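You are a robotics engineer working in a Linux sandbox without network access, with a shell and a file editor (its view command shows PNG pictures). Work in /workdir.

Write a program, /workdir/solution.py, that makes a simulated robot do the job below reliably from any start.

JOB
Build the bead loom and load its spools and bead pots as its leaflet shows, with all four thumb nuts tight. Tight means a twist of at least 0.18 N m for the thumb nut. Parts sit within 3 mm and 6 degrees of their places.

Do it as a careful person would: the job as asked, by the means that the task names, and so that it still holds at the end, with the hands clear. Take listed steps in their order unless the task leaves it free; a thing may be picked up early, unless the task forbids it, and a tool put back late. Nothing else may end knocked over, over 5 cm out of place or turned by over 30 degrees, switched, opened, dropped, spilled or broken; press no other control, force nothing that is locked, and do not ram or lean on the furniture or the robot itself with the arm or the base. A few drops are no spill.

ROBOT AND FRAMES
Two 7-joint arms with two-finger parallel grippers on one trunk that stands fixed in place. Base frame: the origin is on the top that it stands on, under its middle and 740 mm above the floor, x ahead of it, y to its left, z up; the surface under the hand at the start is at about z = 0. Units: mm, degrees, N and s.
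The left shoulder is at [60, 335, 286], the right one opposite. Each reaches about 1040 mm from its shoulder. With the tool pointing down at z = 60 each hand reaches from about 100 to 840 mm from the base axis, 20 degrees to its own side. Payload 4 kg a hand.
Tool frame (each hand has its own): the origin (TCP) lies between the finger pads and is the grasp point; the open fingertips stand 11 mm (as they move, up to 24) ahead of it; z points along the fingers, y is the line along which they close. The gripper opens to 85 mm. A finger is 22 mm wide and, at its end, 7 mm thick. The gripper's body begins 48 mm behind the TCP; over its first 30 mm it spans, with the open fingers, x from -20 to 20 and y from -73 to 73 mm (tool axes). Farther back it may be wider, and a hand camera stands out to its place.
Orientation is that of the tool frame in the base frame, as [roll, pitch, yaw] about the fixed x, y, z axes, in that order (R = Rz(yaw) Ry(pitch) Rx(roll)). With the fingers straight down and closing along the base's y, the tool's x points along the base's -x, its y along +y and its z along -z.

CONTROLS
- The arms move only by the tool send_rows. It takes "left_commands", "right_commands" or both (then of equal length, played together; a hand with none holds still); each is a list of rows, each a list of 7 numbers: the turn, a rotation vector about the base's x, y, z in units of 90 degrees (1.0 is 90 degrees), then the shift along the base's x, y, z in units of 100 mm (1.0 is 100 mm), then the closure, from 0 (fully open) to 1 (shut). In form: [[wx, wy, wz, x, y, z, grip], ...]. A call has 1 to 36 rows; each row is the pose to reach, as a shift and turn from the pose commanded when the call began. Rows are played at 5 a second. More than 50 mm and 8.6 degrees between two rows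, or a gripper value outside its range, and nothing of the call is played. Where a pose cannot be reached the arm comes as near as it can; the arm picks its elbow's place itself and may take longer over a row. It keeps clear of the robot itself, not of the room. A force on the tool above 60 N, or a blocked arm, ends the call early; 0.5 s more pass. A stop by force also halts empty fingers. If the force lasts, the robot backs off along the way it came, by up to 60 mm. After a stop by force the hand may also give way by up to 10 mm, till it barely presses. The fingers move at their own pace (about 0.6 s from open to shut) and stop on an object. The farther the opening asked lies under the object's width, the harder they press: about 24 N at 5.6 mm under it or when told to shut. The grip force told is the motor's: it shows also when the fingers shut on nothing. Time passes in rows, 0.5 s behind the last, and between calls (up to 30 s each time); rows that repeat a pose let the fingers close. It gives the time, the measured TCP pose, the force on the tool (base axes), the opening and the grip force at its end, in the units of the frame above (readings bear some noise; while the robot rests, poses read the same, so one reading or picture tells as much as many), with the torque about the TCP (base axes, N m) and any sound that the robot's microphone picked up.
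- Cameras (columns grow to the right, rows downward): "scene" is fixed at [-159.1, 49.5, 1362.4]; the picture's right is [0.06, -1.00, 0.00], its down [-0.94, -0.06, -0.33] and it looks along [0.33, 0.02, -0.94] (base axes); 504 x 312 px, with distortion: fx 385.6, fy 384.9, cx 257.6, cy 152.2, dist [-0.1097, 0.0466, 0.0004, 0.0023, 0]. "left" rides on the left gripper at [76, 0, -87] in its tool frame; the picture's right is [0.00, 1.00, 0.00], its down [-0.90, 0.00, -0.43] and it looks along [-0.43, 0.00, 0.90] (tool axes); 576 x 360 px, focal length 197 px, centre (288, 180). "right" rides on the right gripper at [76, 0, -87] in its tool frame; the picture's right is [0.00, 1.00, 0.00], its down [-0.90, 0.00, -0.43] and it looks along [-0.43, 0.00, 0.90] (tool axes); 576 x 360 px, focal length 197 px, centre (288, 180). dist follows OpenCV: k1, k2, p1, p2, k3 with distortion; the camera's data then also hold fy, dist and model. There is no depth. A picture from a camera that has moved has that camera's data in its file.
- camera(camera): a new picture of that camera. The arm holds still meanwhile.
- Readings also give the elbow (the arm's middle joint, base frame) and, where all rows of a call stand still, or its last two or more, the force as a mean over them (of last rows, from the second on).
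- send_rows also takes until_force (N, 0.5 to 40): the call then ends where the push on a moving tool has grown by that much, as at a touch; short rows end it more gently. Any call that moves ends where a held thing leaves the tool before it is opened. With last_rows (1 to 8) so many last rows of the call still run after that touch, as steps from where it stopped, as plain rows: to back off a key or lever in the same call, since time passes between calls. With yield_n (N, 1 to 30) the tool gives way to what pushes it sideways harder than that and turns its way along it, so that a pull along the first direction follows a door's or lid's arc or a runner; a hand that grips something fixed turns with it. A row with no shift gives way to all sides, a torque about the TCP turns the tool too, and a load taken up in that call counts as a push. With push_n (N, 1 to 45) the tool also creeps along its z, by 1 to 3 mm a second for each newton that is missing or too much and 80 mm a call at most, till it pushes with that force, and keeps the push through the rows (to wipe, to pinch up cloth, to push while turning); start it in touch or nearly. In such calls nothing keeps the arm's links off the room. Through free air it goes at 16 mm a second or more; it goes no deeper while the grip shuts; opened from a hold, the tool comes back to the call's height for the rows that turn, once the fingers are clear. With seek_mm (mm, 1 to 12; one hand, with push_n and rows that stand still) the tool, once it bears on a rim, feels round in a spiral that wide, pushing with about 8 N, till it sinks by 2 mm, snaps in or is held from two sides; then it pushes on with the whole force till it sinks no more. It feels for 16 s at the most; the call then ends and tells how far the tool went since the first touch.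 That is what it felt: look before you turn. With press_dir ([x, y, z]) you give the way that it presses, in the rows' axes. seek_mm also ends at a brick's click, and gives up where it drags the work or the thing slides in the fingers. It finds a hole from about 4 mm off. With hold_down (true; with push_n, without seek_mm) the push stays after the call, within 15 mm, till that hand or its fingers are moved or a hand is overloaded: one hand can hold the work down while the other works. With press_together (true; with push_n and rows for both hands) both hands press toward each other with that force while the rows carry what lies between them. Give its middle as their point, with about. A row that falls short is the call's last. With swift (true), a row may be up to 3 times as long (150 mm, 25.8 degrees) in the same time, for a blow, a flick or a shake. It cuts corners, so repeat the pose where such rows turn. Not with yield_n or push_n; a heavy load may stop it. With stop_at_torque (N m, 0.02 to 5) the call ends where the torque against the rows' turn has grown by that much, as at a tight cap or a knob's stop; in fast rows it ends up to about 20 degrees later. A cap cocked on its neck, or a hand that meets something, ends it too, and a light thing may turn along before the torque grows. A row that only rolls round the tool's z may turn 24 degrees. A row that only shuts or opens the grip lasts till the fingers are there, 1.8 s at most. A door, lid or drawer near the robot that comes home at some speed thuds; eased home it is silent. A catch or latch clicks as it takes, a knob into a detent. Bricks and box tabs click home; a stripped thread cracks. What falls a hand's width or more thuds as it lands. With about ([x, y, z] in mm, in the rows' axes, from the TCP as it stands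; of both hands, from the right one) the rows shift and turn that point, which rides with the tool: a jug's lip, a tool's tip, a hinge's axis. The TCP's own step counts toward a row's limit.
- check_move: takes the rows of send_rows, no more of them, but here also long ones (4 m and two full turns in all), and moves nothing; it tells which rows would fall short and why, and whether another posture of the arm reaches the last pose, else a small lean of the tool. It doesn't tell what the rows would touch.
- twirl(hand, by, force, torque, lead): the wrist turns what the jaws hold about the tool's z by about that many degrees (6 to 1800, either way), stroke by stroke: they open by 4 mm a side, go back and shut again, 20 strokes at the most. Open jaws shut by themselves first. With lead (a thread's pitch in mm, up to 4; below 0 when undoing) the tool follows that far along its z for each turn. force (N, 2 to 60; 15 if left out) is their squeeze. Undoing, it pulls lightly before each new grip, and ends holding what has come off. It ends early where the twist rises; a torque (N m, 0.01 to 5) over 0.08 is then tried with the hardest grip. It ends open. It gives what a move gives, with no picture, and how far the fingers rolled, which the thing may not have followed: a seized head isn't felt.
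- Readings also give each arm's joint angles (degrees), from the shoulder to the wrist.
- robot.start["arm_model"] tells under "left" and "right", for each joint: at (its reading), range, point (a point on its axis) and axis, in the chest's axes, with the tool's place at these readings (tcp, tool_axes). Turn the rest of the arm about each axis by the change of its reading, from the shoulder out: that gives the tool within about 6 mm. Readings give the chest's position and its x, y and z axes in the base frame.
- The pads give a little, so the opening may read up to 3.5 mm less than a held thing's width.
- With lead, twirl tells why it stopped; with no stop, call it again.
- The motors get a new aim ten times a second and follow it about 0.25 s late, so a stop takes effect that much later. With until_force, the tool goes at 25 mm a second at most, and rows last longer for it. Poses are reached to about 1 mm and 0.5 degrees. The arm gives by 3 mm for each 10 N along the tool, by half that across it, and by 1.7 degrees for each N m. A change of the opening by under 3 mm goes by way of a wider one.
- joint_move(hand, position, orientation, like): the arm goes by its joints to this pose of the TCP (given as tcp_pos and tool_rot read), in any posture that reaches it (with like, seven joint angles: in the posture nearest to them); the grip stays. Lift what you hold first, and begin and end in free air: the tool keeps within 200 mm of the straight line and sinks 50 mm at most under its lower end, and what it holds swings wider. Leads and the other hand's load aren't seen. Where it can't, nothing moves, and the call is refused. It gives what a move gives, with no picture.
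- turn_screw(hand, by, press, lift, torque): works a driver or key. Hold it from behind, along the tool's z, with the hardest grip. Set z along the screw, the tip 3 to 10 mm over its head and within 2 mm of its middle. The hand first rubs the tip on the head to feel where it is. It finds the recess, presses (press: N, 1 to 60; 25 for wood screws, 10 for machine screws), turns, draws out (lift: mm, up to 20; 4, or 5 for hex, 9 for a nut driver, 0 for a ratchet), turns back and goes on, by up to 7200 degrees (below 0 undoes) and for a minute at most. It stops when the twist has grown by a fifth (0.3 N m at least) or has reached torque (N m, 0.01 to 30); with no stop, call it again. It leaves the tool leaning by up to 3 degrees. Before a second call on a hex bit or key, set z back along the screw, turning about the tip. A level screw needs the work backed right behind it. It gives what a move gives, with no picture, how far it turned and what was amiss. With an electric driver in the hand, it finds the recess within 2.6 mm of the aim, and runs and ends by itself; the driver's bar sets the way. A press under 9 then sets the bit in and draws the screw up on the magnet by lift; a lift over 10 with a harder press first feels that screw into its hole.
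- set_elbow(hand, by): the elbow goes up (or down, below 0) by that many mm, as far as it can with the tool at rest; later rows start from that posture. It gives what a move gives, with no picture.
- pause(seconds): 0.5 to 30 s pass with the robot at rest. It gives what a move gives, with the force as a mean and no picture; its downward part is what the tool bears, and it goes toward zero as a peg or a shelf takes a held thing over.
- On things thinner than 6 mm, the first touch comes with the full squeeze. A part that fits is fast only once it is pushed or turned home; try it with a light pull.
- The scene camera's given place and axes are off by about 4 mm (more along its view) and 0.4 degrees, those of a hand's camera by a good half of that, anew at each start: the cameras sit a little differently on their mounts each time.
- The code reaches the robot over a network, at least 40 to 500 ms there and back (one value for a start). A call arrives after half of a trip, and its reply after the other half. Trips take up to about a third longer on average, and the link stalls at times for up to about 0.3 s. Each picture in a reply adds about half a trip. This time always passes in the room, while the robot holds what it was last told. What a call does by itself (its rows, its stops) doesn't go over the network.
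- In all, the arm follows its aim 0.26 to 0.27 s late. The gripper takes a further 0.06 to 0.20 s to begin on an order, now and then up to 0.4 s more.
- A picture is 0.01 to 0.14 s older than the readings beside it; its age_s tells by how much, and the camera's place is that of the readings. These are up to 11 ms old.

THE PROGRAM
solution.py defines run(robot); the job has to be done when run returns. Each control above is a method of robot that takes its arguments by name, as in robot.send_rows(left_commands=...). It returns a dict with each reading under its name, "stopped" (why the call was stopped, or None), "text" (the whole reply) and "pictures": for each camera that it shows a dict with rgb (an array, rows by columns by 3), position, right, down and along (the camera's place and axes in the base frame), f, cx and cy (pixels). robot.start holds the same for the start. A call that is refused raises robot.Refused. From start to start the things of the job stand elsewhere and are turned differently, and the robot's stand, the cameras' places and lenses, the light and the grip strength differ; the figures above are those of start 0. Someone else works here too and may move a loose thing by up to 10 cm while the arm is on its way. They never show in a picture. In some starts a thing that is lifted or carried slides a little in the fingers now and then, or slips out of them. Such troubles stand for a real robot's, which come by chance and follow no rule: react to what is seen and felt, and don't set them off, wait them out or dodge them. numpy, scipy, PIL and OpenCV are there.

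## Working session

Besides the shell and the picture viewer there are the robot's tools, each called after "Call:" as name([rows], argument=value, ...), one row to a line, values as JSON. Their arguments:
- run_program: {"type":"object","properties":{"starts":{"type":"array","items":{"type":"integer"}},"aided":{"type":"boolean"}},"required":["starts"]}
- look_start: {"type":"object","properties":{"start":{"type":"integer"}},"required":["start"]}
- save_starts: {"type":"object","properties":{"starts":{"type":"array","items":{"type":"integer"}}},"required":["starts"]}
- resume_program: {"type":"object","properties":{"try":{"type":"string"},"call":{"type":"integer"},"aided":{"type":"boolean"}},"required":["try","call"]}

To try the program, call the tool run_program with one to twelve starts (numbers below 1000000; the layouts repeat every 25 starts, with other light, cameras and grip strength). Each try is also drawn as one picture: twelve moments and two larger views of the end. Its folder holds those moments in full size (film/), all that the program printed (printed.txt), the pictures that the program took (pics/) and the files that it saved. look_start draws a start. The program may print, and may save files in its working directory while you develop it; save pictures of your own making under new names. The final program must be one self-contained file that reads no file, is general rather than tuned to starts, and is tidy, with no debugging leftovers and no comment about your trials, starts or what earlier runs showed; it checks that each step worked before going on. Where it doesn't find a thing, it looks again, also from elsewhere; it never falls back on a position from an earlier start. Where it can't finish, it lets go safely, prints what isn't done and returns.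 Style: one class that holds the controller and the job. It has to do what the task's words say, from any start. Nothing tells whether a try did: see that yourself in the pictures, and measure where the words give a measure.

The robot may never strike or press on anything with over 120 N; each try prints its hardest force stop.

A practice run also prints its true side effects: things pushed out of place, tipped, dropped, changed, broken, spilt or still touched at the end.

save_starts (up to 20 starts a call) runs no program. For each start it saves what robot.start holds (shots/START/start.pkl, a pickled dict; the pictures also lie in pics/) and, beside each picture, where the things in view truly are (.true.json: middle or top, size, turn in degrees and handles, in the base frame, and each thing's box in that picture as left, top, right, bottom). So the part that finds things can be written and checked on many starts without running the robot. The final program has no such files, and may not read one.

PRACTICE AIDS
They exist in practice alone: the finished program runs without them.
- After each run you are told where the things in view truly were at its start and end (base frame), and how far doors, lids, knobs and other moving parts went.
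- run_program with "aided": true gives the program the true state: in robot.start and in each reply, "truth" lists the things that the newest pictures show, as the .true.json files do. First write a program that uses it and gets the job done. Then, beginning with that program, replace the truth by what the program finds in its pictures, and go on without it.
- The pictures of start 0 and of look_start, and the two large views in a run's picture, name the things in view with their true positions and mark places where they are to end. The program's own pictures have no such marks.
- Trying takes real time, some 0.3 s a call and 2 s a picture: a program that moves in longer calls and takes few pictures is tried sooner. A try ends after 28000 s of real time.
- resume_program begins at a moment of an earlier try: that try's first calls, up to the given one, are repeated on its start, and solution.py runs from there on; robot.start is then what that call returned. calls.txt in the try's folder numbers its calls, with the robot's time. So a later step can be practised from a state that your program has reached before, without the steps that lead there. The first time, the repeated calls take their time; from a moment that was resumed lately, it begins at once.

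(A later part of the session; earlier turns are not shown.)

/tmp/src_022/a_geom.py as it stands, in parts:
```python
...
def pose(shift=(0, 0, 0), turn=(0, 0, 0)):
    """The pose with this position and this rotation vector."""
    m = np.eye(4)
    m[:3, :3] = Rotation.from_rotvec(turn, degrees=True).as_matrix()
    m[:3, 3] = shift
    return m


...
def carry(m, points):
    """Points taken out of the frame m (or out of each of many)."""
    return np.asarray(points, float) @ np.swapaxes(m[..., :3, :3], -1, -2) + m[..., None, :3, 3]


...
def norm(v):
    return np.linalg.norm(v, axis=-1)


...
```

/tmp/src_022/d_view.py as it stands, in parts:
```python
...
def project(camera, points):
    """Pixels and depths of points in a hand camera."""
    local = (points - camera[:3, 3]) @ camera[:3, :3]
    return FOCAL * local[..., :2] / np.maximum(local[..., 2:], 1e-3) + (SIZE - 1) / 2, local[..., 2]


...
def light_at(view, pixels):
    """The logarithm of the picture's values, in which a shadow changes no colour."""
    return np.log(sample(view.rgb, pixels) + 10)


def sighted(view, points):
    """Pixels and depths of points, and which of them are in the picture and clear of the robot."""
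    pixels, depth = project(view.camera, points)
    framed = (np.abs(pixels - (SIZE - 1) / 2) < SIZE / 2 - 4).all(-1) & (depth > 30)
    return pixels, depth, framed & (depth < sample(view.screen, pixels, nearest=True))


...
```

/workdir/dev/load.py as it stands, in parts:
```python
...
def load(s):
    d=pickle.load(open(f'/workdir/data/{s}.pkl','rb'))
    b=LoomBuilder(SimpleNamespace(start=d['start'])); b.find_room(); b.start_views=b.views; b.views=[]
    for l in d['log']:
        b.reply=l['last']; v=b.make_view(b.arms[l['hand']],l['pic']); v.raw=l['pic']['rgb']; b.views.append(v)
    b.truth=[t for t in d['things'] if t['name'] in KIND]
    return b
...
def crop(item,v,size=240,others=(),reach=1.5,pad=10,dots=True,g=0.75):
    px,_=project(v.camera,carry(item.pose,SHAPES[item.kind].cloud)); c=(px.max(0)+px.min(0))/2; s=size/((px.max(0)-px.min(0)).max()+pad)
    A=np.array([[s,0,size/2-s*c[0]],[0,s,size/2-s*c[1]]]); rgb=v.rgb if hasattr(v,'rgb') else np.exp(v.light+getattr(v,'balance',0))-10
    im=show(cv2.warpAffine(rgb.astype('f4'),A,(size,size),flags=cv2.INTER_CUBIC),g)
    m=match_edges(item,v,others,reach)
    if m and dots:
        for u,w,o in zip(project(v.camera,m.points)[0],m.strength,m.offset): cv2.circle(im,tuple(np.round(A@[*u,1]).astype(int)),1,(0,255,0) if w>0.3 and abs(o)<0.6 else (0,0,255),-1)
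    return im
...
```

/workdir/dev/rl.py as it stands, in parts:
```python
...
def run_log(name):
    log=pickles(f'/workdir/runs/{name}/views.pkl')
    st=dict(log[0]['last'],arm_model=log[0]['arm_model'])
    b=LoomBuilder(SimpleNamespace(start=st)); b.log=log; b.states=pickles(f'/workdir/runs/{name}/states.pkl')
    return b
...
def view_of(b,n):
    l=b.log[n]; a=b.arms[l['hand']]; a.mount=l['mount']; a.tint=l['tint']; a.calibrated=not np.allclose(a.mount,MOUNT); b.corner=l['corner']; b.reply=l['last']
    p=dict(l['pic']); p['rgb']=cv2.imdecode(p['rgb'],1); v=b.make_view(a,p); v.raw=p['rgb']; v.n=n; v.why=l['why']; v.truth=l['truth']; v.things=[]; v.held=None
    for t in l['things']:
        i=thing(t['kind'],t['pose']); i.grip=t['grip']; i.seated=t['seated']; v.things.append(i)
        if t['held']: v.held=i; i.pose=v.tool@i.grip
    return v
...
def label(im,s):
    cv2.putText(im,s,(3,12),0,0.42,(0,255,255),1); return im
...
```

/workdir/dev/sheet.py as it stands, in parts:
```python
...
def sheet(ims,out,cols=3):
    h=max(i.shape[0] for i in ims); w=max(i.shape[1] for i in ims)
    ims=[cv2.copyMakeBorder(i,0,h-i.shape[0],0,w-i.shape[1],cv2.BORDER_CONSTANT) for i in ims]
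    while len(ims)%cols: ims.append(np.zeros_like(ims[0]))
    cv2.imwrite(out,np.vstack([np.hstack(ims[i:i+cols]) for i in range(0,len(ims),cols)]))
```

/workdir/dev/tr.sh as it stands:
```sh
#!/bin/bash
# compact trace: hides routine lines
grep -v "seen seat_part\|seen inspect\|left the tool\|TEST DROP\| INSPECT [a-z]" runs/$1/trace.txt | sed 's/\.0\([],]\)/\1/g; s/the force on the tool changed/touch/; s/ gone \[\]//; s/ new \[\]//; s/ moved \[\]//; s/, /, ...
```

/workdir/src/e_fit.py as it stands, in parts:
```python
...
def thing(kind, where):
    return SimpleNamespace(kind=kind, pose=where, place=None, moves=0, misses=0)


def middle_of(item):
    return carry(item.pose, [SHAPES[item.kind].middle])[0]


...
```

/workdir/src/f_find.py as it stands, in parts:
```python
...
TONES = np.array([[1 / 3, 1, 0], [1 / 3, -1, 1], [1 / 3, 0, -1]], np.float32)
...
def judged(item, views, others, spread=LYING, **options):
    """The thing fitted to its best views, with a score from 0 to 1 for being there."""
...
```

Call:
run_program(starts=[15], aided=true)

```text
start 15: the program ran to its end; ended at 349 s after 298 calls; force stops 0; side effects: none; picture: runs/026_start15/film.png
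truly, at the start (base frame, mm): loom base middle [312.0, 251.0, 47.0], turned -90.0 degrees; loom cheek middle [388.0, 462.0, 26.0], turned 21.0 degrees; loom cheek middle [138.0, -20.0, 26.0], turned -64.0 degrees; loom cheek middle [20.0, 156.0, 26.0], turned -116.0 degrees; warp roller middle [271.0, 457.0, 12.0], turned -99.0 degrees; comb bar middle [307.0, 523.0, 10.0], turned -86.0 degrees; warp roller middle [321.0, -7.0, 12.0], turned 163.0 degrees; comb bar middle [207.0, -5.0, 10.0], turned -12.0 degrees; spool pin middle [175.0, 432.0, 31.0], turned -58.0 degrees; blue thread spool middle [423.0, 160.0, 18.0], turned -5.0 degrees; yellow thread spool middle [423.0, 289.0, 18.0], turned 115.0 degrees; red bead pot middle [437.0, -13.0, 16.0], turned 145.0 degrees; white bead pot middle [223.0, 576.0, 16.0], turned -147.0 degrees; teal bead pot middle [420.0, 220.0, 16.0], turned -105.0 degrees; thumb nut middle [416.0, 540.0, 8.0], turned -32.0 degrees; thumb nut middle [125.0, 244.0, 8.0], turned 125.0 degrees
truly, at the end (base frame, mm): loom base middle [312.0, 251.0, 47.0], turned -90.0 degrees; loom cheek middle [73.0, 498.0, 26.0], turned 85.0 degrees; loom cheek middle [388.0, 462.0, 26.0], turned 21.0 degrees; loom cheek middle [138.0, -20.0, 26.0], turned -64.0 degrees; loom cheek middle [20.0, 156.0, 26.0], turned -116.0 degrees; warp roller middle [271.0, 457.0, 12.0], turned -99.0 degrees; comb bar middle [307.0, 523.0, 10.0], turned -86.0 degrees; spool pin middle [61.0, 255.0, 31.0], turned -50.0 degrees; warp roller middle [321.0, -7.0, 12.0], turned 163.0 degrees; comb bar middle [207.0, -5.0, 10.0], turned -12.0 degrees; spool pin middle [175.0, 432.0, 31.0], turned -58.0 degrees; blue thread spool middle [423.0, 160.0, 18.0], turned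 -5.0 degrees; yellow thread spool middle [423.0, 289.0, 18.0], turned 115.0 degrees; red bead pot middle [437.0, -13.0, 16.0], turned 145.0 degrees; white bead pot middle [223.0, 576.0, 16.0], turned -147.0 degrees; teal bead pot middle [420.0, 220.0, 16.0], turned -105.0 degrees
uld meet the robot's body; short by  None 
    JOINT ok to 78 hand 58.6 at [-11.3  21.5  22.3] z150 link 22 76 q[ -0.  25.  -0. 133.   0.  67.   0.]
left [ 60.1 329.9] az0/0 lean45 roll180 gap85 z158: ROWS ok to 56 hand 58.4 at [-11.3  42.5  11.2] z158 link 22 54 q[ -0.  23.  -0. 137.   0.  65.   0.] 33: the arm would meet the robot's body; short by  
    JOINT ok to 57 hand 59.1 at [-11.3  42.5  11.2] z158 link 22 55 q[ -0.  23.  -0. 136.   0.  65.   0.]
left [ 60.1 329.9] az-30/-30 lean25 roll90 gap43 z158: ROWS ok to 91 hand 52.9 at [ 0.  35.  16.3] z158 link 22 52 q[ 27.   7.  -3. 140.   0.  58.  90.] 21: the arm would meet the robot's body; short by  None 
    JOINT ok to 95 hand 56.9 at [ 0.  35.  16.3] z158 link 22 56 q[ 27.   8.  -3. 139.   0.  58.  90.]
cannot left [175.  233.5 170. ] [False]
cannot left [194.2 217.4 170. ] [False]
cannot left [213.3 201.3 170. ] [False]
cannot left [236.3 182.1 170. ] [False]
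cannot right [201.1 381.2 160. ] [False]
cannot right [224.5 389.8 160. ] [False]
cannot right [248.  398.3 160. ] [False]
cannot right [276.2 408.6 160. ] [False]
right [ 60.1 329.9] az-50/-50 lean25 roll180 gap43 z158: ROWS ok to 74 hand 53.5 at [-59.   0. -78.] z254 link 22 35 q[  76.   38.    2.   86.  -31.   45. -105.] 27: the arm would meet the other arm; short by 3.0 None 
    JOINT ok to 75 hand 54.6 at [-59.   0. -78.] z254 link 22 36 q[  76.   38.    2.   86.  -31.   45. -105.]
right [ 60.1 329.9] az-90/-90 lean0 roll90 gap43 z158: ROWS ok to 125 hand 57.0 at [ -3.   68.  -68.6] z227 link 22 31 q[91. 38.  2. 81. -1. 62. 91.] 10: the arm would meet the other arm; short by 5.0 None 
    JOINT ok to 129 hand 61.0 at [ -3.   68.  -68.6] z227 link 22 35 q[86. 38. -7. 81.  5. 61. 86.]
left [0. 0.] az45/45 lean0 roll90 gap43 z158: ROWS ok to 59 hand 3.0 at [ -3.   59.1 -44.1] z202 link 15 -8 q[ 79.  11. -17. 127.   5.  43. -54.] 32: the arm would meet the robot's body; short by  (own limit) 
    JOINT ok to 93 hand 25.3 at [ -3.   68.  -68.6] z227 link 15 26 q[ 75.   8. -14. 130.   3.  42. -47.]
cannot left [106.1 106.1 158. ] [False]
cannot left [123.7 123.7 158. ] [False]
cannot left [141.4 141.4 158. ] [False]
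left [0. 0.] az45/45 lean20 roll180 gap43 z158: ROWS all ok 
    JOINT ok to 56 hand 27.0 at [-59.   0. -78.] z251 link 22 38 q[ 65.   6. -11. 139. -34.  29. -92.]
right [0. 0.] az-30/-30 lean20 roll180 gap43 z158: ROWS all ok 
    JOINT ok to 57 hand 28.5 at [-59.   0. -78.] z251 link 22 40 q[ 64.  10.  -9. 133. -31.  37. -77.]
```

```bash
cd /workdir && head -14 runs/026_start15/printed.txt | cut -c1-250; python3 - <<'E'
import pickle
for s in (0,1,2,3,15,7,8):
    d=pickle.load(open(f'/workdir/data/{s}.pkl','rb'))['start']; print(s,d['chest position'],d['arm_model']['left']['point'][0],d['arm_model']['right']['point'][0])
E
```

```text
[458. 560.]
left [ 60.1 329.9] az78/30 lean45 roll180 gap43 z158: ROWS ok to 93 hand 54.3 at [-11.3  35.   16.3] z154 link 22 75 q[-22.  26.  29. 135.   4.  64.  20.] 8: the arm would meet the robot's body; short by 5 None 
    JOINT ok to 97 hand 58.3 at [-11.3  35.   16.3] z154 link 22 78 q[-22.  26.  29. 134.   4.  65.  20.]
left [ 60.1 329.9] az78/30 lean45 roll180 gap33 z158: ROWS ok to 90 hand 54.5 at [-11.3  30.   17.5] z154 link 22 72 q[-21.  26.  29. 135.   4.  64.  20.] 9: the arm would meet the robot's body; short by 4 None 
    JOINT ok to 91 hand 55.5 at [-11.3  30.   17.5] z154 link 22 73 q[-21.  26.  29. 135.   4.  64.  20.]
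left [ 60.1 329.9] az78/30 lean45 roll180 gap33 z90: ROWS ok to 91 hand 54.8 at [-11.3  30.   17.5] z86 link 22 73 q[-23.  39.  28. 138.  -2.  50.  24.] 9: the arm would meet the robot's body; short by 3 None 
    JOINT ok to 92 hand 55.8 at [-11.3  30.   17.5] z86 link 22 74 q[-23.  39.  28. 137.  -2.  50.  24.]
cannot left [ 83.4 439.5 120. ] [ True]
cannot left [ 81.7 431.6 120. ] [ True]
left [ 60.1 329.9] az0/0 lean45 roll180 gap43 z158: ROWS ok to 77 hand 57.4 at [-11.3  21.5  22.3] z150 link 22 75 q[ -0.  25.  -0. 133.   0.  67.   0.] 26: the arm would meet the robot's body; short by  None 
    JOINT ok to 78 hand 58.6 at [-11.3  21.5  22.3] z150 link 22 76 q[ -0.  25.  -0. 133.   0.  67.   0.]
left [ 60.1 329.9] az0/0 lean45 roll180 gap85 z158: ROWS ok to 56 hand 58.4 at [-11.3  42.5  11.2] z158 link 22 54 q[ -0.  23.  -0. 137.   0.  65.   0.] 33: the arm would meet the robot's body; short by  
    JOINT ok to 57 hand 59.1 at [-11.3  42.5  11.2] z158 link 22 55 q[ -0.  23.  -0. 136.   0.  65.   0.]
left [ 60.1 329.9] az-30/-30 lean25 roll90 gap43 z158: ROWS ok to 91 hand 52.9 at [ 0.  35.  16.3] z158 link 22 52 q[ 27.   7.  -3. 140.   0.  58.  90.] 21: the arm would meet the robot's body; short by  None 
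0 [0.1, -0.1, 285.7] [60.0, 330.0, -128.3] [60.0, -330.0, -128.3]
1 [-0.2, 0.0, 285.8] [60.0, 330.0, -128.3] [60.0, -330.0, -128.3]
2 [-0.1, 0.0, 285.8] [60.0, 330.0, -128.3] [60.0, -330.0, -128.3]
3 [-0.1, 0.1, 285.9] [60.0, 330.0, -128.3] [60.0, -330.0, -128.3]
15 [0.1, -0.0, 285.8] [60.0, 330.0, -128.3] [60.0, -330.0, -128.3]
7 [-0.1, 0.1, 285.8] [60.0, 330.0, -128.3] [60.0, -330.0, -128.3]
8 [0.1, 0.0, 285.7] [60.0, 330.0, -128.3] [60.0, -330.0, -128.3]
```

```bash
cd /workdir && for s in 10 16 17 18; do echo == $s; bash dev/tr.sh 024_start$s 135 | grep -v "slide set_down touch\|seen pick_up\|TRUE SLIDE" | sed 's/ views [0-9-]*//' | cut -d' ' -f1- ; done | cut -c1-135
```

```text
== 10
120 kit True [460. 410.] 23 {} ['left','right'] cpu 65 wall 339
170   DROPPED cheek at [241,-149,168] had gap 15.8 in pick_up
180   SEARCH [239,-147] 60 new ['cheek[244,-148,26]t0 0.72']
276 PLAN cheek[-32,150,26]t0 left c7=g1+3+3 t15/15 gap33 seat[-102,26] 8s
276   TRAVEL FAILED left [58,22,-3,112,1,47,28] [93,4,0,130,-13,57,139]  way False
276   PICK FAILED
276 PLAN cheek[105,29,26]t0 right c8=g2+3+4 t15/15 gap33 seat[-102,26] 10s
345 PLAN cheek[-32,150,26]t0 right c9=g3+5+1 t15/15 gap33 seat[-102,-54] 9s
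345   TRAVEL FAILED right [59,34,2,90,-14,44,-138] [122,43,30,74,-11,79,-137]  way False
345   PICK FAILED
345 PLAN cheek[-32,150,26]t0 right c10=g3+6+1 t15/15 gap33 seat[-102,-54] 10s
345   TRAVEL FAILED right [59,34,2,90,-14,44,-138] [122,43,30,74,-11,79,43]  way False
345   PICK FAILED
345 PLAN cheek[-32,150,26]t0 right c11=g0+5+6 t30/30 gap33 seat[-102,-54] 12s
345   TRAVEL FAILED right [59,34,2,90,-14,44,-138] [122,50,30,66,-4,92,-140]  way False
345   PICK FAILED
345 PLAN cheek[-32,150,26]t0 right c12=g0+5+6 t30/30 gap33 seat[-102,-54] 13s
345   TRAVEL FAILED right [59,34,2,90,-14,44,-138] [122,50,30,66,-4,92,40]  way False
345   PICK FAILED
345 PLAN cheek[-32,150,26]t0 right c12=g1+6+5 t30/30 gap33 seat[-102,-54] 13s
457   DROPPED roller at [380,335,161] had gap 20.0 in pick_up
473   SEARCH [376,331] 51 new ['roller[400,301,12]t0 0.65']
582   DROPPED comb at [490,-198,157] had gap 20.2 in pick_up
589   base True [-0.8,2] 0.3
589   SEARCH [483,-201] 45 new ['comb[490,-198,10]t0 0.67']
612   base True [0.9,-2] -0.38
697   DROPPED nut at [181,132,161] had gap 25.7 in pick_up
719   SEARCH [177,131] 59 new ['nut[166,132,26]t57 0.49']
796 PLAN nut[63,-56,8]t0 left c7=g1+3+3 t30/30 gap43 seat[-78,26] 2s
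835 PLAN nut[166,132,26]t57 right c8=g0+3+6 t12/45 gap43 seat[-78,-54] 4s
902   DROPPED white pot at [156,-60,175] had gap 27.7 in pick_up
923   SEARCH [158,-61] 61
938   SEARCH [63,-16] 7
946   SEARCH [150,-201] 28 new ['white pot[161,-211,13]t88 0.44']
1025 PLAN white pot[161,-211,13]t88 left c21=g1+6+6 t43/45 gap45 STAGE 2s
1081   SEARCH [209,-128] 28
1133   SEARCH [275,140] 29 moved ['red pot[277,143,21]t0>red pot[276,142,19]t5']
1155   DROPPED pin at [297,-183,185] had gap 6.1 in pick_up
1162   base True [-1.6,-0.2] 0.52
1162   SEARCH [298,-183] 58 new ['pin[296,-183,31]t0 0.65']
1182   base True [1.5,0.7] -0.55
1258   DROPPED blue spool at [428,-26,171] had gap 26.8 in pick_up
1274   SEARCH [384,-29] 37 new ['blue spool[427,-26,18]t0 0.61']
1362 LEFT []
== 16
125 kit True [510. 710.] 21 {} ['left','right'] cpu 46 wall 280
192   DROPPED cheek at [241,627,192] had gap 16.0 in pick_up
202   SEARCH [242,621] 59 new ['cheek[222,588,26]t0 0.63'] moved ['nut[215,534,22]t0>nut[215,533,22]t0']
497   DROPPED roller at [423,55,161] had gap 20.2 in pick_up
507   SEARCH [419,57] 55 new ['roller[507,64,12]t0 0.58']
559 PLAN roller[383,699,12]t0 left c20=g3+11+6 t21/15 gap27 seat[-122,-14] 13s
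670   DROPPED comb at [390,169,157] had gap 20.0 in pick_up
698   SEARCH [386,172] 58 new ['comb[392,169,10]t0 0.67']
826   DROPPED nut at [131,676,160] had gap 26.1 in pick_up
842   SEARCH [135,654] 46 new ['nut[131,675,8]t0 0.69']
1028   slide insert touch  miss [0.1,-0.2,8.4] F [-0.1,-0.7,0] gap 24.0
1028   SEEK it sank and bears again,or is held from two sidese ['first touch: [-2.4,1.8,-6]']
1066   DROPPED red pot at [478,324,176] had gap 28.3 in pick_up
1080   SEARCH [429,322] 34 new ['red pot[448,394,13]t88 0.68']
1181 PLAN red pot[448,394,13]t88 left c33=g6+14+5 t41/45 gap54 STAGE 3s
1244   base True [0.4,1.8] -0.06
1244   SEARCH [421,130] 30 moved ['red pot[420,129,18]t0>red pot[420,128,15]t0']
1273   base True [-0,-1.4] 0.09
1325   SEARCH [331,322] 28 moved ['teal pot[333,326,21]t0>teal pot[333,327,20]t4']
1346   SEARCH [328,410] 29 moved ['red pot[333,407,21]t0>red pot[333,407,20]t5']
1374   DROPPED pin at [502,167,185] had gap 6.1 in pick_up
1388   SEARCH [485,148] 44 new ['pin[502,167,31]t0 0.75']
1428   slide insert touch  miss [0.8,-0.7,15.2] F [0.7,-0.9,1.2] gap 5.9
1428   SEEK  ['first touch: [-1.4,1.1,-0.9]']
1542   DROPPED yellow spool at [349,596,170] had gap 26.7 in pick_up
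1570   base True [-0,-1.2] 0.04
1570   SEARCH [347,598] 58 new ['yellow spool[376,575,13]t90 0.53']
1601   base True [-0.4,1.3] 0.04
1625 PLAN yellow spool[376,575,13]t90 left c12=g1+5+6 t45/45 gap44 seat[28,50] 0s
1649   REFUSED it found no way there; nothing moved [411,354,176] [-30,37,0,99,-30,80,150]
1649   TRAVEL FAILED left [-75,19,-0,138,-79,44,-33] [-30,37,0,99,-30,80,150]  way True
1649   REFUSED it found no way there; nothing moved [419,347,176] [-29,51,-30,78,2,97,149]
1649   TRAVEL FAILED left [-75,19,-0,138,-79,44,-33] [-29,51,-30,78,2,97,149]  way True
1661   base True [0.5,-1.1] -0.05
1697 LEFT []
== 17
138 kit True [460. 510.] 26 {} ['left','right'] cpu 51 wall 325
194   DROPPED cheek at [404,-82,193] had gap 16.0 in pick_up
206   SEARCH [399,-87] 55 gone ['comb[305,-80,9]t0'] new ['comb[301,-81,9]t0 0.65','cheek[361,-93,8]t90 0.56']
264 PLAN cheek[112,455,26]t0 left c9=g3+4+3 t30/30 gap33 seat[102,26] 7s
310 PLAN cheek[192,455,26]t0 left c15=g2+4+1 t18/15 gap44 STAGE 12s
405   SEARCH [191,448] 29
405 PLAN cheek[190,446,26]t0 left c7=g2+1+4 t15/15 gap33 seat[-102,-54] 7s
447 PLAN cheek[361,-93,8]t90 left c40=g9+18+5 t45/45 gap85 STAGE 1s
483   SEARCH [364,-99] 42 gone ['cheek[361,-93,8]t90'] new ['cheek[370,-93,8]t90 0.63']
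483   PICK FAILED
483 PLAN cheek[370,-93,8]t90 left c30=g5+7+9 t30/60 gap85 STAGE 1s
543   SEARCH [389,-73] 32
615   DROPPED roller at [376,12,159] had gap 20.1 in pick_up
625   SEARCH [362,7] 52 new ['roller[383,36,12]t0 0.72']
724   DROPPED comb at [302,-80,157] had gap 20.3 in pick_up
733   SEARCH [302,-80] 60 new ['comb[301,-80,9]t0 0.71']
840   DROPPED nut at [406,482,161] had gap 23.8 in pick_up
852   SEARCH [401,462] 43 new ['nut[405,492,8]t0 0.70']
965 PLAN nut[134,337,12]t57 right c36=g2+13+1 t19/18 gap52 STAGE 4s
1009   SEARCH [389,-73] 32
1009 PLAN nut[391,-72,12]t57 right c5=g0+2+3 t27/30 gap43 seat[-78,-54] 0s
1049   slide insert touch  miss [-0.1,0.2,8.1] F [-0.9,-0.2,1.8] gap 24.0
1049   SEEK it sank and bears again,or is held from two sides ['irst touch: [-2.8,-3.2,-6.6]']
1089   DROPPED white pot at [433,272,176] had gap 28.1 in pick_up
1108   SEARCH [383,272] 32 new ['white pot[433,272,15]t0 0.70']
1165   base True [-1.3,0.3] 0.05
1201   base True [1.2,0.5] -0.05
1256   DROPPED pin at [208,167,186] had gap 6.0 in pick_up
1289   SEARCH [205,167] 60 new ['pin[208,167,31]t0 0.54']
1402   DROPPED blue spool at [216,-10,170] had gap 26.8 in pick_up
1413   base True [1.4,-0.5] -0.1
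1413   SEARCH [218,-10] 60 new ['blue spool[218,-8,13]t90 0.53']
1452   base True [-1.6,-0.2] 0.2
1459   slide insert touch  miss [-0.2,0.3,41.5] F [0,0.5,0.4] gap 27.0
1459   SEEK  ['irst touch: [-1.7,-4.5,-0.9]']
1485 PLAN blue spool[218,-8,13]t90 left c22=g1+8+5 t43/45 gap54 STAGE 2s
1537   base True [0.6,1.6] -0.12
1537   SEARCH [228,-9] 30 moved ['blue spool[230,-11,20]t0>blue spool[230,-10,18]t0']
1557   base True [-0.3,-1.7] 0.11
1582 LEFT []
== 18
109 kit True [508. 810.] 21 {} ['left','right'] cpu 35 wall 241
169   DROPPED cheek at [146,756,193] had gap 15.8 in pick_up
179   SEARCH [146,742] 54 new ['cheek[152,746,26]t0 0.73']
312 PLAN cheek[170,311,26]t0 left c8=g2+3+3 t30/30 gap33 seat[-102,26] 2s
389   DROPPED roller at [239,685,161] had gap 20.3 in pick_up
407   SEARCH [240,688] 60 new ['roller[244,618,12]t0 0.50']
457 PLAN roller[244,618,12]t0 left c12=g0+4+0 t0/0 gap37 STAGE 3s
494   SEARCH [246,618] 62 gone ['roller[244,618,12]t0'] new ['roller[241,621,26]t0 0.44']
494   PICK FAILED
540   slide insert touch  miss [0.3,-0,7.2] F [0.2,0.2,1.5] gap 18.5
542   slide insert touch  miss [0.2,0,6.2] F [-0.6,-0.4,1.3] gap 18.5
577   DROPPED comb at [429,184,157] had gap 20.1 in pick_up
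584   SEARCH [425,185] 55 new ['comb[429,184,9]t0 0.61']
691   DROPPED nut at [107,668,161] had gap 24.6 in pick_up
699   SEARCH [103,672] 58 new ['nut[108,669,8]t0 0.64']
804 PLAN nut[110,435,8]t0 left c7=g1+4+2 t30/30 gap43 seat[-78,-54] 2s
872   DROPPED red pot at [474,324,177] had gap 28.1 in pick_up
899   SEARCH [442,311] 43
917   SEARCH [498,368] 4
927   SEARCH [345,186] 28
940   SEARCH [480,434] 22
1035   SEARCH [248,419] 587 new ['red pot[317,144,13]t88 0.54']
1085   slide insert touch  miss [-0.5,0.3,15] F [-0.5,-0.5,0.9] gap 28.4
1085   SEEK it sank and bears again,or is held from two sidese ['irst touch: [1.6,-0.4,-12.8]']
1132 PLAN red pot[317,144,13]t88 left c23=g2+8+5 t41/45 gap45 STAGE 2s
1185   SEARCH [339,248] 28 moved ['red pot[339,249,17]t0>red pot[339,249,16]t0']
1264   DROPPED pin at [158,255,187] had gap 6.1 in pick_up
1280   base True [0.9,1.2] -0.15
1280   SEARCH [168,251] 55 new ['pin[152,253,31]t0 0.61']
1354   base True [-0.4,1.7] 0.55
1354   SEARCH [141,386] 28 moved ['pin[137,384,31]t0>pin[137,382,31]t0']
1354   PICK FAILED
1390   slide insert touch  miss [-0,0.7,15.8] F [1.4,1,1.1] gap 6.1
1390   SEEK it sank and bears again,or is held from two sidese ['irst touch: [0.2,-2,-12.9]']
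1430   DROPPED yellow spool at [464,546,170] had gap 26.3 in pick_up
1453   SEARCH [424,547] 36
1470   SEARCH [438,426] 27 new ['yellow spool[440,427,13]t90 0.43']
1513 PLAN yellow spool[440,427,13]t90 left c47=g6+13+1 t15/15 gap68 STAGE 6s
1560   SEARCH [400,248] 29 moved ['yellow spool[398,250,12]t90>yellow spool[398,251,13]t90']
1560 PLAN yellow spool[398,251,13]t90 left c12=g1+5+5 t45/45 gap44 seat[28,50] 0s
1615 LEFT []
```

```bash
cd /workdir && for s in 11 12; do echo == $s; bash dev/tr.sh 024_start$s 165 | grep -v "slide set_down touch\|TRUE SLIDE\|base True" | awk '$1>640' | head -48; done
```

```text
== 11
661 PLAN roller[281,145,12]t0 left c11=g1+9+0 t15/0 gap27 seat[-122,-14] 3s
730   SEARCH [323,189] 28 views 87-92 moved ['roller[325,187,45]t0>roller[326,187,44]t0']
752   DROPPED comb at [364,48,158] had gap 20.0 in pick_up
760   SEARCH [364,46] 59 views 94-97 new ['comb[364,45,9]t0 0.79']
863   DROPPED nut at [397,-28,160] had gap 25.7 in pick_up
873   SEARCH [396,-26] 61 views 110-113 gone ['nut[264,-11,8]t0'] new ['nut[397,-27,8]t0 0.60']
886   SEARCH [397,-19] 29 views 114-117
896   SEARCH [380,-164] 26 views 118-121 new ['nut[365,-200,25]t148 0.47']
910   seen pick_up 122 0.22=0.68x0.10 n68 [0,-0] -0.0
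922   SEARCH [396,-26] 61 views 123-126
922   PICK FAILED
930   seen pick_up 127 0.39=0.79x0.24 n67 [-0.6,0.9] 0.0
1034 PLAN nut[365,-200,25]t148 left c32=g0+3+2 t28/30 gap43 STAGE 1s
1052   seen pick_up 139 0.06=0.32x0.04 n84 [-0.6,0.5] -1.2
1060   SEARCH [363,-158] 38 views 140-142
1060   PICK FAILED
1060 PLAN nut[365,-201,25]t148 left c32=g0+2+2 t28/30 gap43 STAGE 1s
1068   seen pick_up 143 0.06=0.31x0.04 n84 [-0.2,0.9] -1.9
1075   slide pick_up touch  miss [0.9,0.7,4.8] F [-1.6,0.7,1.3] gap 42.6
1087   SEARCH [360,-166] 27 views 144-146 gone ['nut[365,-201,25]t148']
1087   PICK FAILED
1087 PLAN nut NONE 0s
1119   SEARCH [352,310] 58 views 147-153
1139   SEARCH [240,283] 28 views 154-157
1152   SEARCH [242,342] 30 views 158-161
1192   SEARCH [340,428] 26 views 162-169
1208   SEARCH [440,364] 30 views 170-173
1307   SEARCH [252,215] 584 views 174-194 new ['nut[264,-11,8]t0 0.57']
1321   seen pick_up 195 0.27=0.79x0.12 n67 [-0.1,0.5] 0.0
1330   SEARCH [266,-14] 59 views 196-198
1330   PICK FAILED
1363   slide insert touch  miss [1.8,1.1,8.5] F [0.6,-0.1,0.3] gap 25.7
1363   SEEK it sank and bears again,or is held from two sidese ['irst touch: [-2.2,-1.6,-6.8]']
1394   DROPPED teal pot at [478,346,177] had gap 28.5 in pick_up
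1403   SEARCH [429,342] 34 views 204-207 new ['teal pot[445,326,13]t88 0.68']
1496 PLAN teal pot[445,326,13]t88 left c29=g2+9+10 t26/60 gap45 STAGE 1s
1516   DROPPED teal pot at [435,315,179] had gap 28.6 in pick_up
1542   SEARCH [411,316] 44 views 217-223 new ['teal pot[450,408,13]t88 0.67']
1542   PICK FAILED
1542 PLAN teal pot[450,408,13]t88 left c39=g6+15+10 t24/60 gap56 STAGE 2s
1568   REFUSED it found no way there; nothing moved [388,9,159] [71,56,0,75,41,96,-145]
1568   TRAVEL FAILED left [8,19,-1,114,32,50,123] [71,56,0,75,41,96,-145]  way True
1568   REFUSED it found no way there; nothing moved [294,46,159] [73,54,0,80,28,100,-157]
1568   TRAVEL FAILED left [8,19,-1,114,32,50,123] [73,54,0,80,28,100,-157]  way True
1571   DROPPED teal pot at [514,288,444] had gap 27.2 in set_down
1578   SEARCH [445,284] 25 views 225-227
1680   SEARCH [252,215] 584 views 228-249
1723   SEARCH [-47,55] 9 views 250-254 new ['teal pot[-52,35,13]t88 0.44']
== 12
642   SEARCH [21,-85] 28 views 85-88
642   PICK FAILED
642 PLAN roller[11,-60,12]t0 left c41=g3+29+1 t15/15 gap37 STAGE 15s
676   slide pick_up touch  miss [-1.1,-1.4,-6.7] F [0,-2.2,-2.8] gap 19.1
690   SEARCH [25,-85] 29 views 90-93 moved ['roller[11,-60,12]t0>roller[9,-62,12]t0']
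690   PICK FAILED
690 PLAN roller[9,-62,12]t0 left c39=g7+19+5 t53/45 gap37 STAGE 17s
731   DROPPED roller at [19,-87,224] had gap 19.5 in pick_up
743   SEARCH [39,-104] 42 views 95-97 new ['roller[19,-55,12]t0 0.59']
743   PICK FAILED
743 PLAN roller[19,-55,12]t0 left c21=g3+9+1 t17/15 gap46 STAGE 8s
771   DROPPED roller at [29,-85,193] had gap 19.8 in pick_up
778   SEARCH [48,-103] 46 views 99-101
789   SEARCH [78,1] 22 views 102-105 new ['roller[27,-31,12]t0 0.50']
789   PICK FAILED
789 PLAN comb[265,326,9]t0 right c16=g3+4+1 t0/0 gap24 STAGE 15s
837   DROPPED comb at [262,326,169] had gap 7.2 in pick_up
864   SEARCH [264,327] 60 views 107-114 new ['comb[262,326,10]t0 0.78']
864 PLAN comb[262,326,10]t0 right c14=g3+2+0 t0/0 gap24 STAGE 10s
921   SEARCH [241,-27] 29 views 117-119
921 PLAN roller NONE 14s
974   SEARCH [358,209] 60 views 120-127
1108   SEARCH [252,114] 581 views 128-149
1108 STEP FAILED roller
1228   DROPPED nut at [418,-80,162] had gap 24.2 in pick_up
1239   SEARCH [416,-85] 59 views 162-165 gone ['blue spool[402,-3,18]t0'] new ['blue spool[403,18,18]t0 0.57','nut[397,-13,8]t0 0.73']
1323   DROPPED nut at [166,374,165] had gap 24.1 in pick_up
1338   SEARCH [173,379] 55 views 175-178 new ['nut[172,383,8]t0 0.55']
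1338   PICK FAILED
1338   REFUSED it found no way there; nothing moved [174,378,160] [76,56,0,45,-11,68,-133]
1338   TRAVEL FAILED right [78,58,1,43,-7,56,-165] [76,56,0,45,-11,68,-133]  way True
1338   PICK FAILED
1338   REFUSED it found no way there; nothing moved [174,378,160] [76,56,0,45,-11,68,47]
1338   TRAVEL FAILED right [78,58,1,43,-7,56,-165] [76,56,0,45,-11,68,47]  way True
1338   PICK FAILED
1338 PLAN nut[143,451,8]t0 left c7=g1+3+3 t30/30 gap43 seat[-78,26] 6s
1418   slide insert touch  miss [-0.9,-0.1,7] F [0.1,0.1,0.9] gap 24.0
1418   SEEK  ['first touch: [0.6,10,-5.3]']
1456   SEARCH [305,283] 29 views 187-192 gone ['nut[306,283,96]t0']
1456 PLAN nut NONE 0s
1496   SEARCH [360,204] 61 views 193-200
1544   SEARCH [361,317] 29 views 201-208
1562   SEARCH [241,158] 29 views 209-212
1578   SEARCH [412,123] 30 views 213-216
1592   SEARCH [409,183] 28 views 217-220
1705   SEARCH [252,114] 581 views 221-242
1729   SEARCH [345,-284] 27 views 243-246 new ['nut[368,-297,18]t35 0.44']
1729 PLAN nut[368,-297,18]t35 right c3=g0+2+1 t20/15 gap43 seat[-78,-54] 0s
```

```bash
cd /workdir && cat > /tmp/q.py <<'E'
exec(open('/workdir/dev/rl.py').read())
b=run_log('024_start11'); ims=[]
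for n in (110,111,112,113,122,123,127,195,196):
    v=view_of(b,n); 
    for c in ((264,-11,0),(397,-27,0)):
        t=thing('nut',pose(c))
        if sighted(v,middle_of(t)[None])[2][0]:
            j=judged(t,[v],v.things[:1]); px=project(v.camera,carry(j.pose,[(8,0,16),(-8,0,16),(0,8,16),(0,-8,16)]))[0]; tone=(light_at(v,px)@TONES-v.arm.tint).mean(0)
            ims.append(label(crop(j,v,180,dots=False,pad=20),f'{n} {j.support:.2f} {j.colour:.2f}')); print(n,c,v.arm.hand,j.support.round(2),round(j.colour,2),tone,v.arm.tint)
cv2.imwrite('/workdir/v/a.png',sheet(ims,6))
E
python3 /tmp/q.py; cat dev/sheet.py
```

```text
110 (264, -11, 0) left 0.77 0.14 [0.71 0.04 0.08] [ 4.8  -0.04  0.13]
110 (397, -27, 0) left 0.77 0.72 [0.4  0.21 0.52] [ 4.8  -0.04  0.13]
111 (264, -11, 0) left 0.87 0.42 [0.52 0.15 0.42] [ 4.8  -0.04  0.13]
111 (397, -27, 0) left 0.76 0.11 [ 0.76  0.04 -0.06] [ 4.8  -0.04  0.13]
112 (264, -11, 0) left 0.84 0.21 [ 0.78  0.04 -0.13] [ 4.8  -0.04  0.13]
112 (397, -27, 0) left 0.86 0.65 [0.4  0.22 0.5 ] [ 4.8  -0.04  0.13]
113 (264, -11, 0) left 0.8 0.19 [ 0.78  0.04 -0.13] [ 4.8  -0.04  0.13]
113 (397, -27, 0) left 0.84 0.75 [0.03 0.24 0.53] [ 4.8  -0.04  0.13]
122 (264, -11, 0) left 0.83 0.66 [0.39 0.2  0.49] [ 4.8  -0.04  0.13]
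122 (397, -27, 0) left 0.68 0.1 [ 0.75  0.04 -0.05] [ 4.8  -0.04  0.13]
123 (264, -11, 0) left 0.8 0.14 [0.67 0.05 0.09] [ 4.8  -0.04  0.13]
123 (397, -27, 0) left 0.71 0.79 [0.35 0.22 0.51] [ 4.8  -0.04  0.13]
127 (397, -27, 0) left 0.81 0.24 [0.6  0.09 0.32] [ 4.8  -0.04  0.13]
195 (264, -11, 0) left 0.78 0.12 [0.69 0.05 0.05] [ 4.8  -0.04  0.13]
195 (397, -27, 0) left 0.01 0.07 [ 0.32  0.1  -0.02] [ 4.8  -0.04  0.13]
196 (264, -11, 0) left 0.73 0.59 [0.44 0.18 0.46] [ 4.8  -0.04  0.13]
196 (397, -27, 0) left 0.02 0.08 [ 0.32  0.1  -0.02] [ 4.8  -0.04  0.13]
import pickle,cv2,numpy as np,sys
def sheet(ims,out,cols=3):
    h=max(i.shape[0] for i in ims); w=max(i.shape[1] for i in ims)
    ims=[cv2.copyMakeBorder(i,0,h-i.shape[0],0,w-i.shape[1],cv2.BORDER_CONSTANT) for i in ims]
    while len(ims)%cols: ims.append(np.zeros_like(ims[0]))
    cv2.imwrite(out,np.vstack([np.hstack(ims[i:i+cols]) for i in range(0,len(ims),cols)]))Traceback (most recent call last):
  File "/tmp/q.py", line 10, in <module>
    cv2.imwrite('/workdir/v/a.png',sheet(ims,6))
                                   ~~~~~^^^^^^^
  File "/workdir/dev/sheet.py", line 6, in sheet
    cv2.imwrite(out,np.vstack([np.hstack(ims[i:i+cols]) for i in range(0,len(ims),cols)]))
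    ~~~~~~~~~~~^^^^^^^^^^^^^^^^^^^^^^^^^^^^^^^^^^^^^^^^^^^^^^^^^^^^^^^^^^^^^^^^^^^^^^^^^^^
cv2.error: OpenCV(4.12.0) :-1: error: (-5:Bad argument) in function 'imwrite'
> Overload resolution failed:
>  - Expected 'filename' to be a str or path-like object
>  - Expected 'filename' to be a str or path-like object
```

View /workdir/v/a.png

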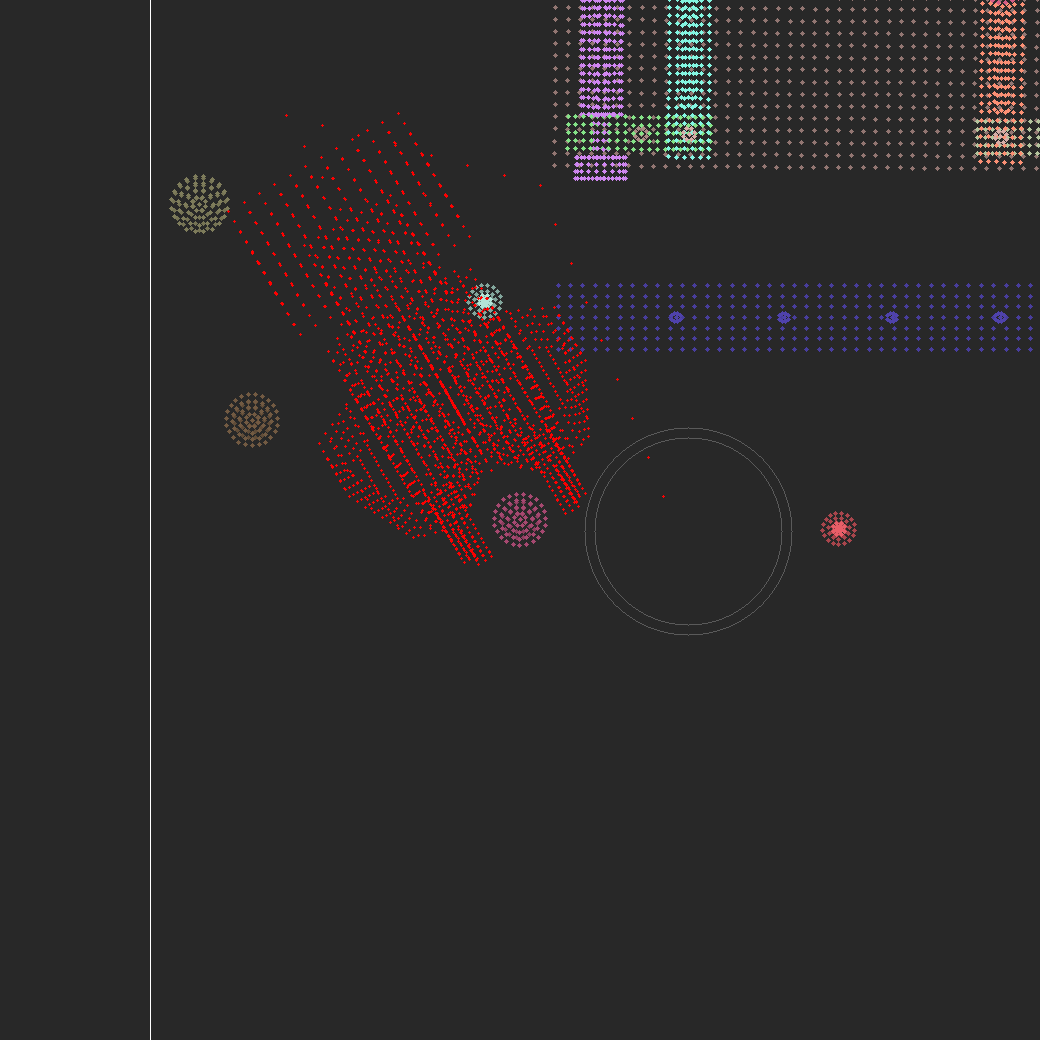

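```bash
cd /workdir && nproc && cat > /tmp/q.py <<'E'
exec(open('/workdir/dev/rl.py').read())
b=run_log('024_start11'); ims=[]
for n,c in ((110,(264,-11,0)),(111,(264,-11,0)),(112,(264,-11,0)),(122,(397,-27,0)),(127,(397,-27,0)),(196,(264,-11,0))):
    v=view_of(b,n); j=judged(thing('nut',pose(c)),[v],v.things[:1]); ims.append(label(crop(j,v,180,dots=False,pad=20),f'{n} {j.support:.2f} {j.colour:.2f}'))
for name,ns,n1,c in (('024_start11',(118,119,120,121,139,144),122,(365,-200,25)),('024_start12',(243,244,245,246,247,248),247,(368,-297,18))):
    b=run_log(name); t=min(view_of(b,n1).things,key=lambda t:norm(middle_of(t)-c))
    for n in ns:
        v=view_of(b,n); j=judged(t,[v],[],np.full(6,1e-3)); ims.append(label(crop(t,v,180,pad=50),f'{n} {j.support:.2f} {j.colour:.2f}'))
sheet(ims,'/workdir/v/a.png',6)
E
python3 /tmp/q.py
```

```text
2
```

View /workdir/v/a.png

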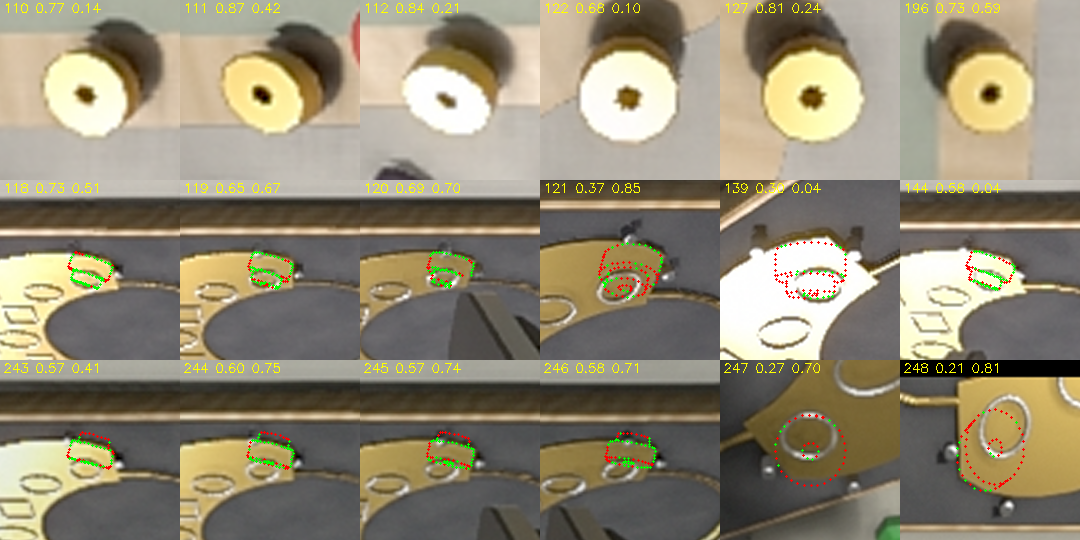

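```bash
cd /workdir && for s in 13 19; do echo == $s; bash dev/tr.sh 024_start$s 165 | grep -v "slide set_down touch\|TRUE SLIDE\|base True\|PICK FAILED" | awk '$1>'$([ $s = 13 ] && echo 1000 || echo 0) | head -64; done
```

```text
== 13
1023   DROPPED white pot at [485,548,176] had gap 28.4 in pick_up
1041   SEARCH [446,561] 39 views 114-120 new ['white pot[479,512,13]t88 0.57']
1094 PLAN teal pot[327,709,15]t0 left c10=g0+1+1 t15/15 gap45 STAGE 2s
1138   SEARCH [241,164] 29 views 127-129
1186 PLAN white pot[479,512,13]t88 left c19=g1+5+5 t43/45 gap45 STAGE 1s
1233   SEARCH [242,168] 28 views 136-138 moved ['white pot[240,168,17]t0>white pot[241,168,15]t0']
1294   SEARCH [332,444] 27 views 146-150 moved ['red pot[334,445,21]t0>red pot[335,446,20]t3']
1320   DROPPED pin at [326,231,185] had gap 6.0 in pick_up
1347   SEARCH [326,233] 58 views 152-158 new ['pin[370,244,7]t97 0.71']
1404 PLAN pin NONE 5s
1436   SEARCH [358,409] 60 views 163-170
1543   SEARCH [252,318] 584 views 171-192
1543 STEP FAILED pin
1565   DROPPED blue spool at [472,270,169] had gap 27.0 in pick_up
1585   SEARCH [432,270] 38 views 194-199 new ['blue spool[497,224,13]t90 0.60']
1585 PLAN yellow spool[213,727,18]t0 left c7=g0+5+2 t30/30 gap44 seat[28,50] 0s
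1657   SEARCH [412,379] 29 views 204-208 gone ['yellow spool[409,378,46]t0'] new ['yellow spool[410,378,36]t0 0.59']
1721   SEARCH [412,379] 29 views 213-217 gone ['yellow spool[409,378,46]t0'] new ['yellow spool[410,376,36]t0 0.59']
1778   SEARCH [412,379] 29 views 222-226 gone ['yellow spool[409,378,46]t0'] new ['yellow spool[409,378,36]t0 0.60']
1819 PLAN blue spool[497,224,13]t90 left c14=g1+8+5 t45/45 gap38 seat[-28,50] 1s
1899   SEARCH [414,381] 28 views 238-243 gone ['yellow spool[411,379,46]t0'] new ['yellow spool[409,377,36]t0 0.62']
1899   INSPECT FAILED blue spool views 235-243
1959   SEARCH [412,379] 29 views 248-253 gone ['yellow spool[409,378,46]t0'] new ['yellow spool[409,377,36]t0 0.58']
2019   SEARCH [412,379] 29 views 258-263 gone ['yellow spool[409,378,46]t0'] new ['yellow spool[409,378,36]t0 0.59']
2088   SEARCH [414,381] 28 views 271-276 gone ['yellow spool[410,379,46]t0'] new ['yellow spool[409,377,36]t0 0.57']
2088   INSPECT FAILED blue spool views 268-276
2149   SEARCH [412,379] 29 views 281-286 gone ['yellow spool[409,378,46]t0'] new ['yellow spool[408,378,36]t0 0.61']
2208   SEARCH [412,379] 29 views 291-296 gone ['yellow spool[409,378,46]t0'] new ['yellow spool[409,379,36]t0 0.62']
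2269   SEARCH [412,379] 29 views 301-306 gone ['yellow spool[409,378,46]t0'] new ['yellow spool[409,377,36]t0 0.62']
2343   SEARCH [412,379] 29 views 314-319 gone ['yellow spool[409,378,46]t0'] new ['yellow spool[409,377,36]t0 0.60']
2343   INSPECT FAILED blue spool views 311-319
2410   SEARCH [414,381] 28 views 327-332 gone ['yellow spool[411,378,46]t0'] new ['yellow spool[410,377,36]t0 0.61']
2410   INSPECT FAILED blue spool views 324-332
2410 STEP FAILED blue spool
2422 LEFT ['a pin is not in its place','a yellow spool is not in its place']
== 19
114 kit True [510. 710.] 21 {} ['left','right'] cpu 34 wall 238
175   DROPPED cheek at [314,132,170] had gap 15.9 in pick_up
186   SEARCH [315,133] 58 views 20-23 new ['cheek[286,183,8]t90 0.74'] moved ['roller[384,212,12]t0>roller[385,215,12]t0']
249   slide insert touch  miss [-0.3,-0.3,11.5] F [-0.1,0.1,-0.4] gap 16.2
250   slide insert touch  miss [0.7,0.2,10.3] F [0.1,-0.4,-0.4] gap 16.2
334 PLAN cheek[145,417,26]t0 right c10=g2+5+3 t30/30 gap33 seat[102,26] 5s
390 PLAN cheek[286,183,8]t90 left c39=g5+3+1 t0/0 gap39 STAGE 2s
450   SEARCH [161,647] 28 views 38-40
450 PLAN cheek[160,645,8]t90 left c36=g5+4+11 t30/60 gap85 STAGE 1s
519   SEARCH [161,647] 28 views 43-47
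542   DROPPED cheek at [160,619,192] had gap 16.2 in pick_up
559   SEARCH [160,619] 57 views 49-53 new ['cheek[188,636,8]t90 0.74']
559 PLAN cheek[188,636,8]t90 left c25=g5+6+5 t45/45 gap85 STAGE 0s
634   SEARCH [162,648] 29 views 56-59
662   DROPPED cheek at [162,622,191] had gap 16.0 in pick_up
675   SEARCH [160,622] 57 views 61-65 new ['cheek[162,642,26]t0 0.69']
764   DROPPED roller at [375,604,161] had gap 19.5 in pick_up
784   SEARCH [375,606] 60 views 74-79 new ['roller[374,604,12]t0 0.60']
855   DROPPED roller at [389,213,191] had gap 20.1 in pick_up
877   SEARCH [382,212] 59 views 85-90 new ['roller[363,228,12]t0 0.63']
877 PLAN roller[363,228,12]t0 left c7=g1+6+0 t15/0 gap31 seat[-122,-14] 2s
958   DROPPED comb at [451,91,154] had gap 19.7 in pick_up
972   SEARCH [447,90] 56 views 99-103 new ['comb[451,91,9]t0 0.71']
1093   DROPPED nut at [349,658,159] had gap 25.2 in pick_up
1109   SEARCH [345,645] 50 views 116-120 new ['nut[350,658,8]t0 0.70']
1237 PLAN nut[142,296,8]t0 left c7=g1+4+2 t30/30 gap43 seat[-78,-54] 2s
1307   DROPPED teal pot at [481,599,173] had gap 28.3 in pick_up
1329   SEARCH [457,614] 45 views 138-143 new ['teal pot[385,689,16]t180 0.57']
1361   DROPPED white pot at [320,511,178] had gap 27.8 in seat_part
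1394   SEARCH [315,512] 58 views 145-151
1513   SEARCH [252,318] 584 views 152-172
1539   SEARCH [511,613] 7 views 173-176
1555   SEARCH [500,414] 4 views 177-180
1572   SEARCH [220,-105] 8 views 181-184
1572   SEARCH None 0 views 185-184
1590   seen pick_up 185 0.02=0.04x0.14 n75 [-1.8,-0.1] -0.0
1613   SEARCH [423,442] 38 views 186-192 gone ['red pot[462,443,16]t0'] new ['red pot[465,537,16]t0 0.60']
1636   DROPPED red pot at [469,532,178] had gap 28.4 in pick_up
1661   SEARCH [434,537] 36 views 194-199 new ['red pot[374,642,13]t88 0.60']
1661 PLAN red pot[374,642,13]t88 left c25=g1+6+10 t24/60 gap56 STAGE 2s
1742   SEARCH [404,172] 30 views 202-204 moved ['red pot[401,170,20]t0>red pot[401,169,15]t0']
1798 PLAN teal pot[385,689,16]t180 left c51=g6+10+3 t60/32 gap45 STAGE 2s
1862   SEARCH [298,170] 27 views 211-213
1862 PLAN teal pot[299,169,13]t88 left c23=g1+6+16 t43/45 gap45 seat[40,-26] 1s
1875   seen pick_up 214 0.66=0.71x0.86 n75 [1.1,1] 1.4
1912   slide insert touch  miss [0.5,0.7,14.7] F [0.7,0.2,1.4] gap 27.7
1912   SEEK it sank and bears again,or is held from two sidese ['rst touch: [-2.5,-0.4,-12.3]']
1924 PLAN white pot NONE 0s
1955   SEARCH [345,401] 58 views 218-224
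2067   SEARCH [252,318] 584 views 225-245 new ['white pot[283,-47,27]t88 0.44']
2067 PLAN white pot[283,-47,27]t88 left c18=g0+5+5 t43/45 gap45 STAGE 3s
2099   seen pick_up 246 0.19=0.24x0.61 n77 [-0.7,0.2] 4.1
2110   SEARCH [285,-30] 50 views 247-249 gone ['white pot[283,-47,27]t88'] new ['white pot[382,-42,22]t74 0.51']
2110 PLAN white pot[382,-42,22]t74 left c16=g0+5+3 t44/30 gap45 STAGE 4s
2128   seen pick_up 250 0.15=0.16x0.83 n81 [-0,1.9] 1.9
2140   SEARCH [379,-27] 50 views 251-253
2140 PLAN white pot[382,-42,22]t74 left c16=g0+5+3 t44/30 gap45 STAGE 4s
2154   seen pick_up 254 0.12=0.13x0.83 n81 [-0.3,-0.2] -0.6
2174   SEARCH [385,-39] 38 views 255-257
2174 PLAN white pot[381,-44,22]t74 right c18=g0+7+3 t42/30 gap56 STAGE 3s
2194   seen pick_up 258 0.19=0.20x0.86 n80 [0.5,-0.9] 2.7
2207   SEARCH [377,-29] 51 views 259-261 gone ['white pot[381,-44,22]t74']
2207 PLAN white pot NONE 0s
2253   SEARCH [345,401] 58 views 262-268
```

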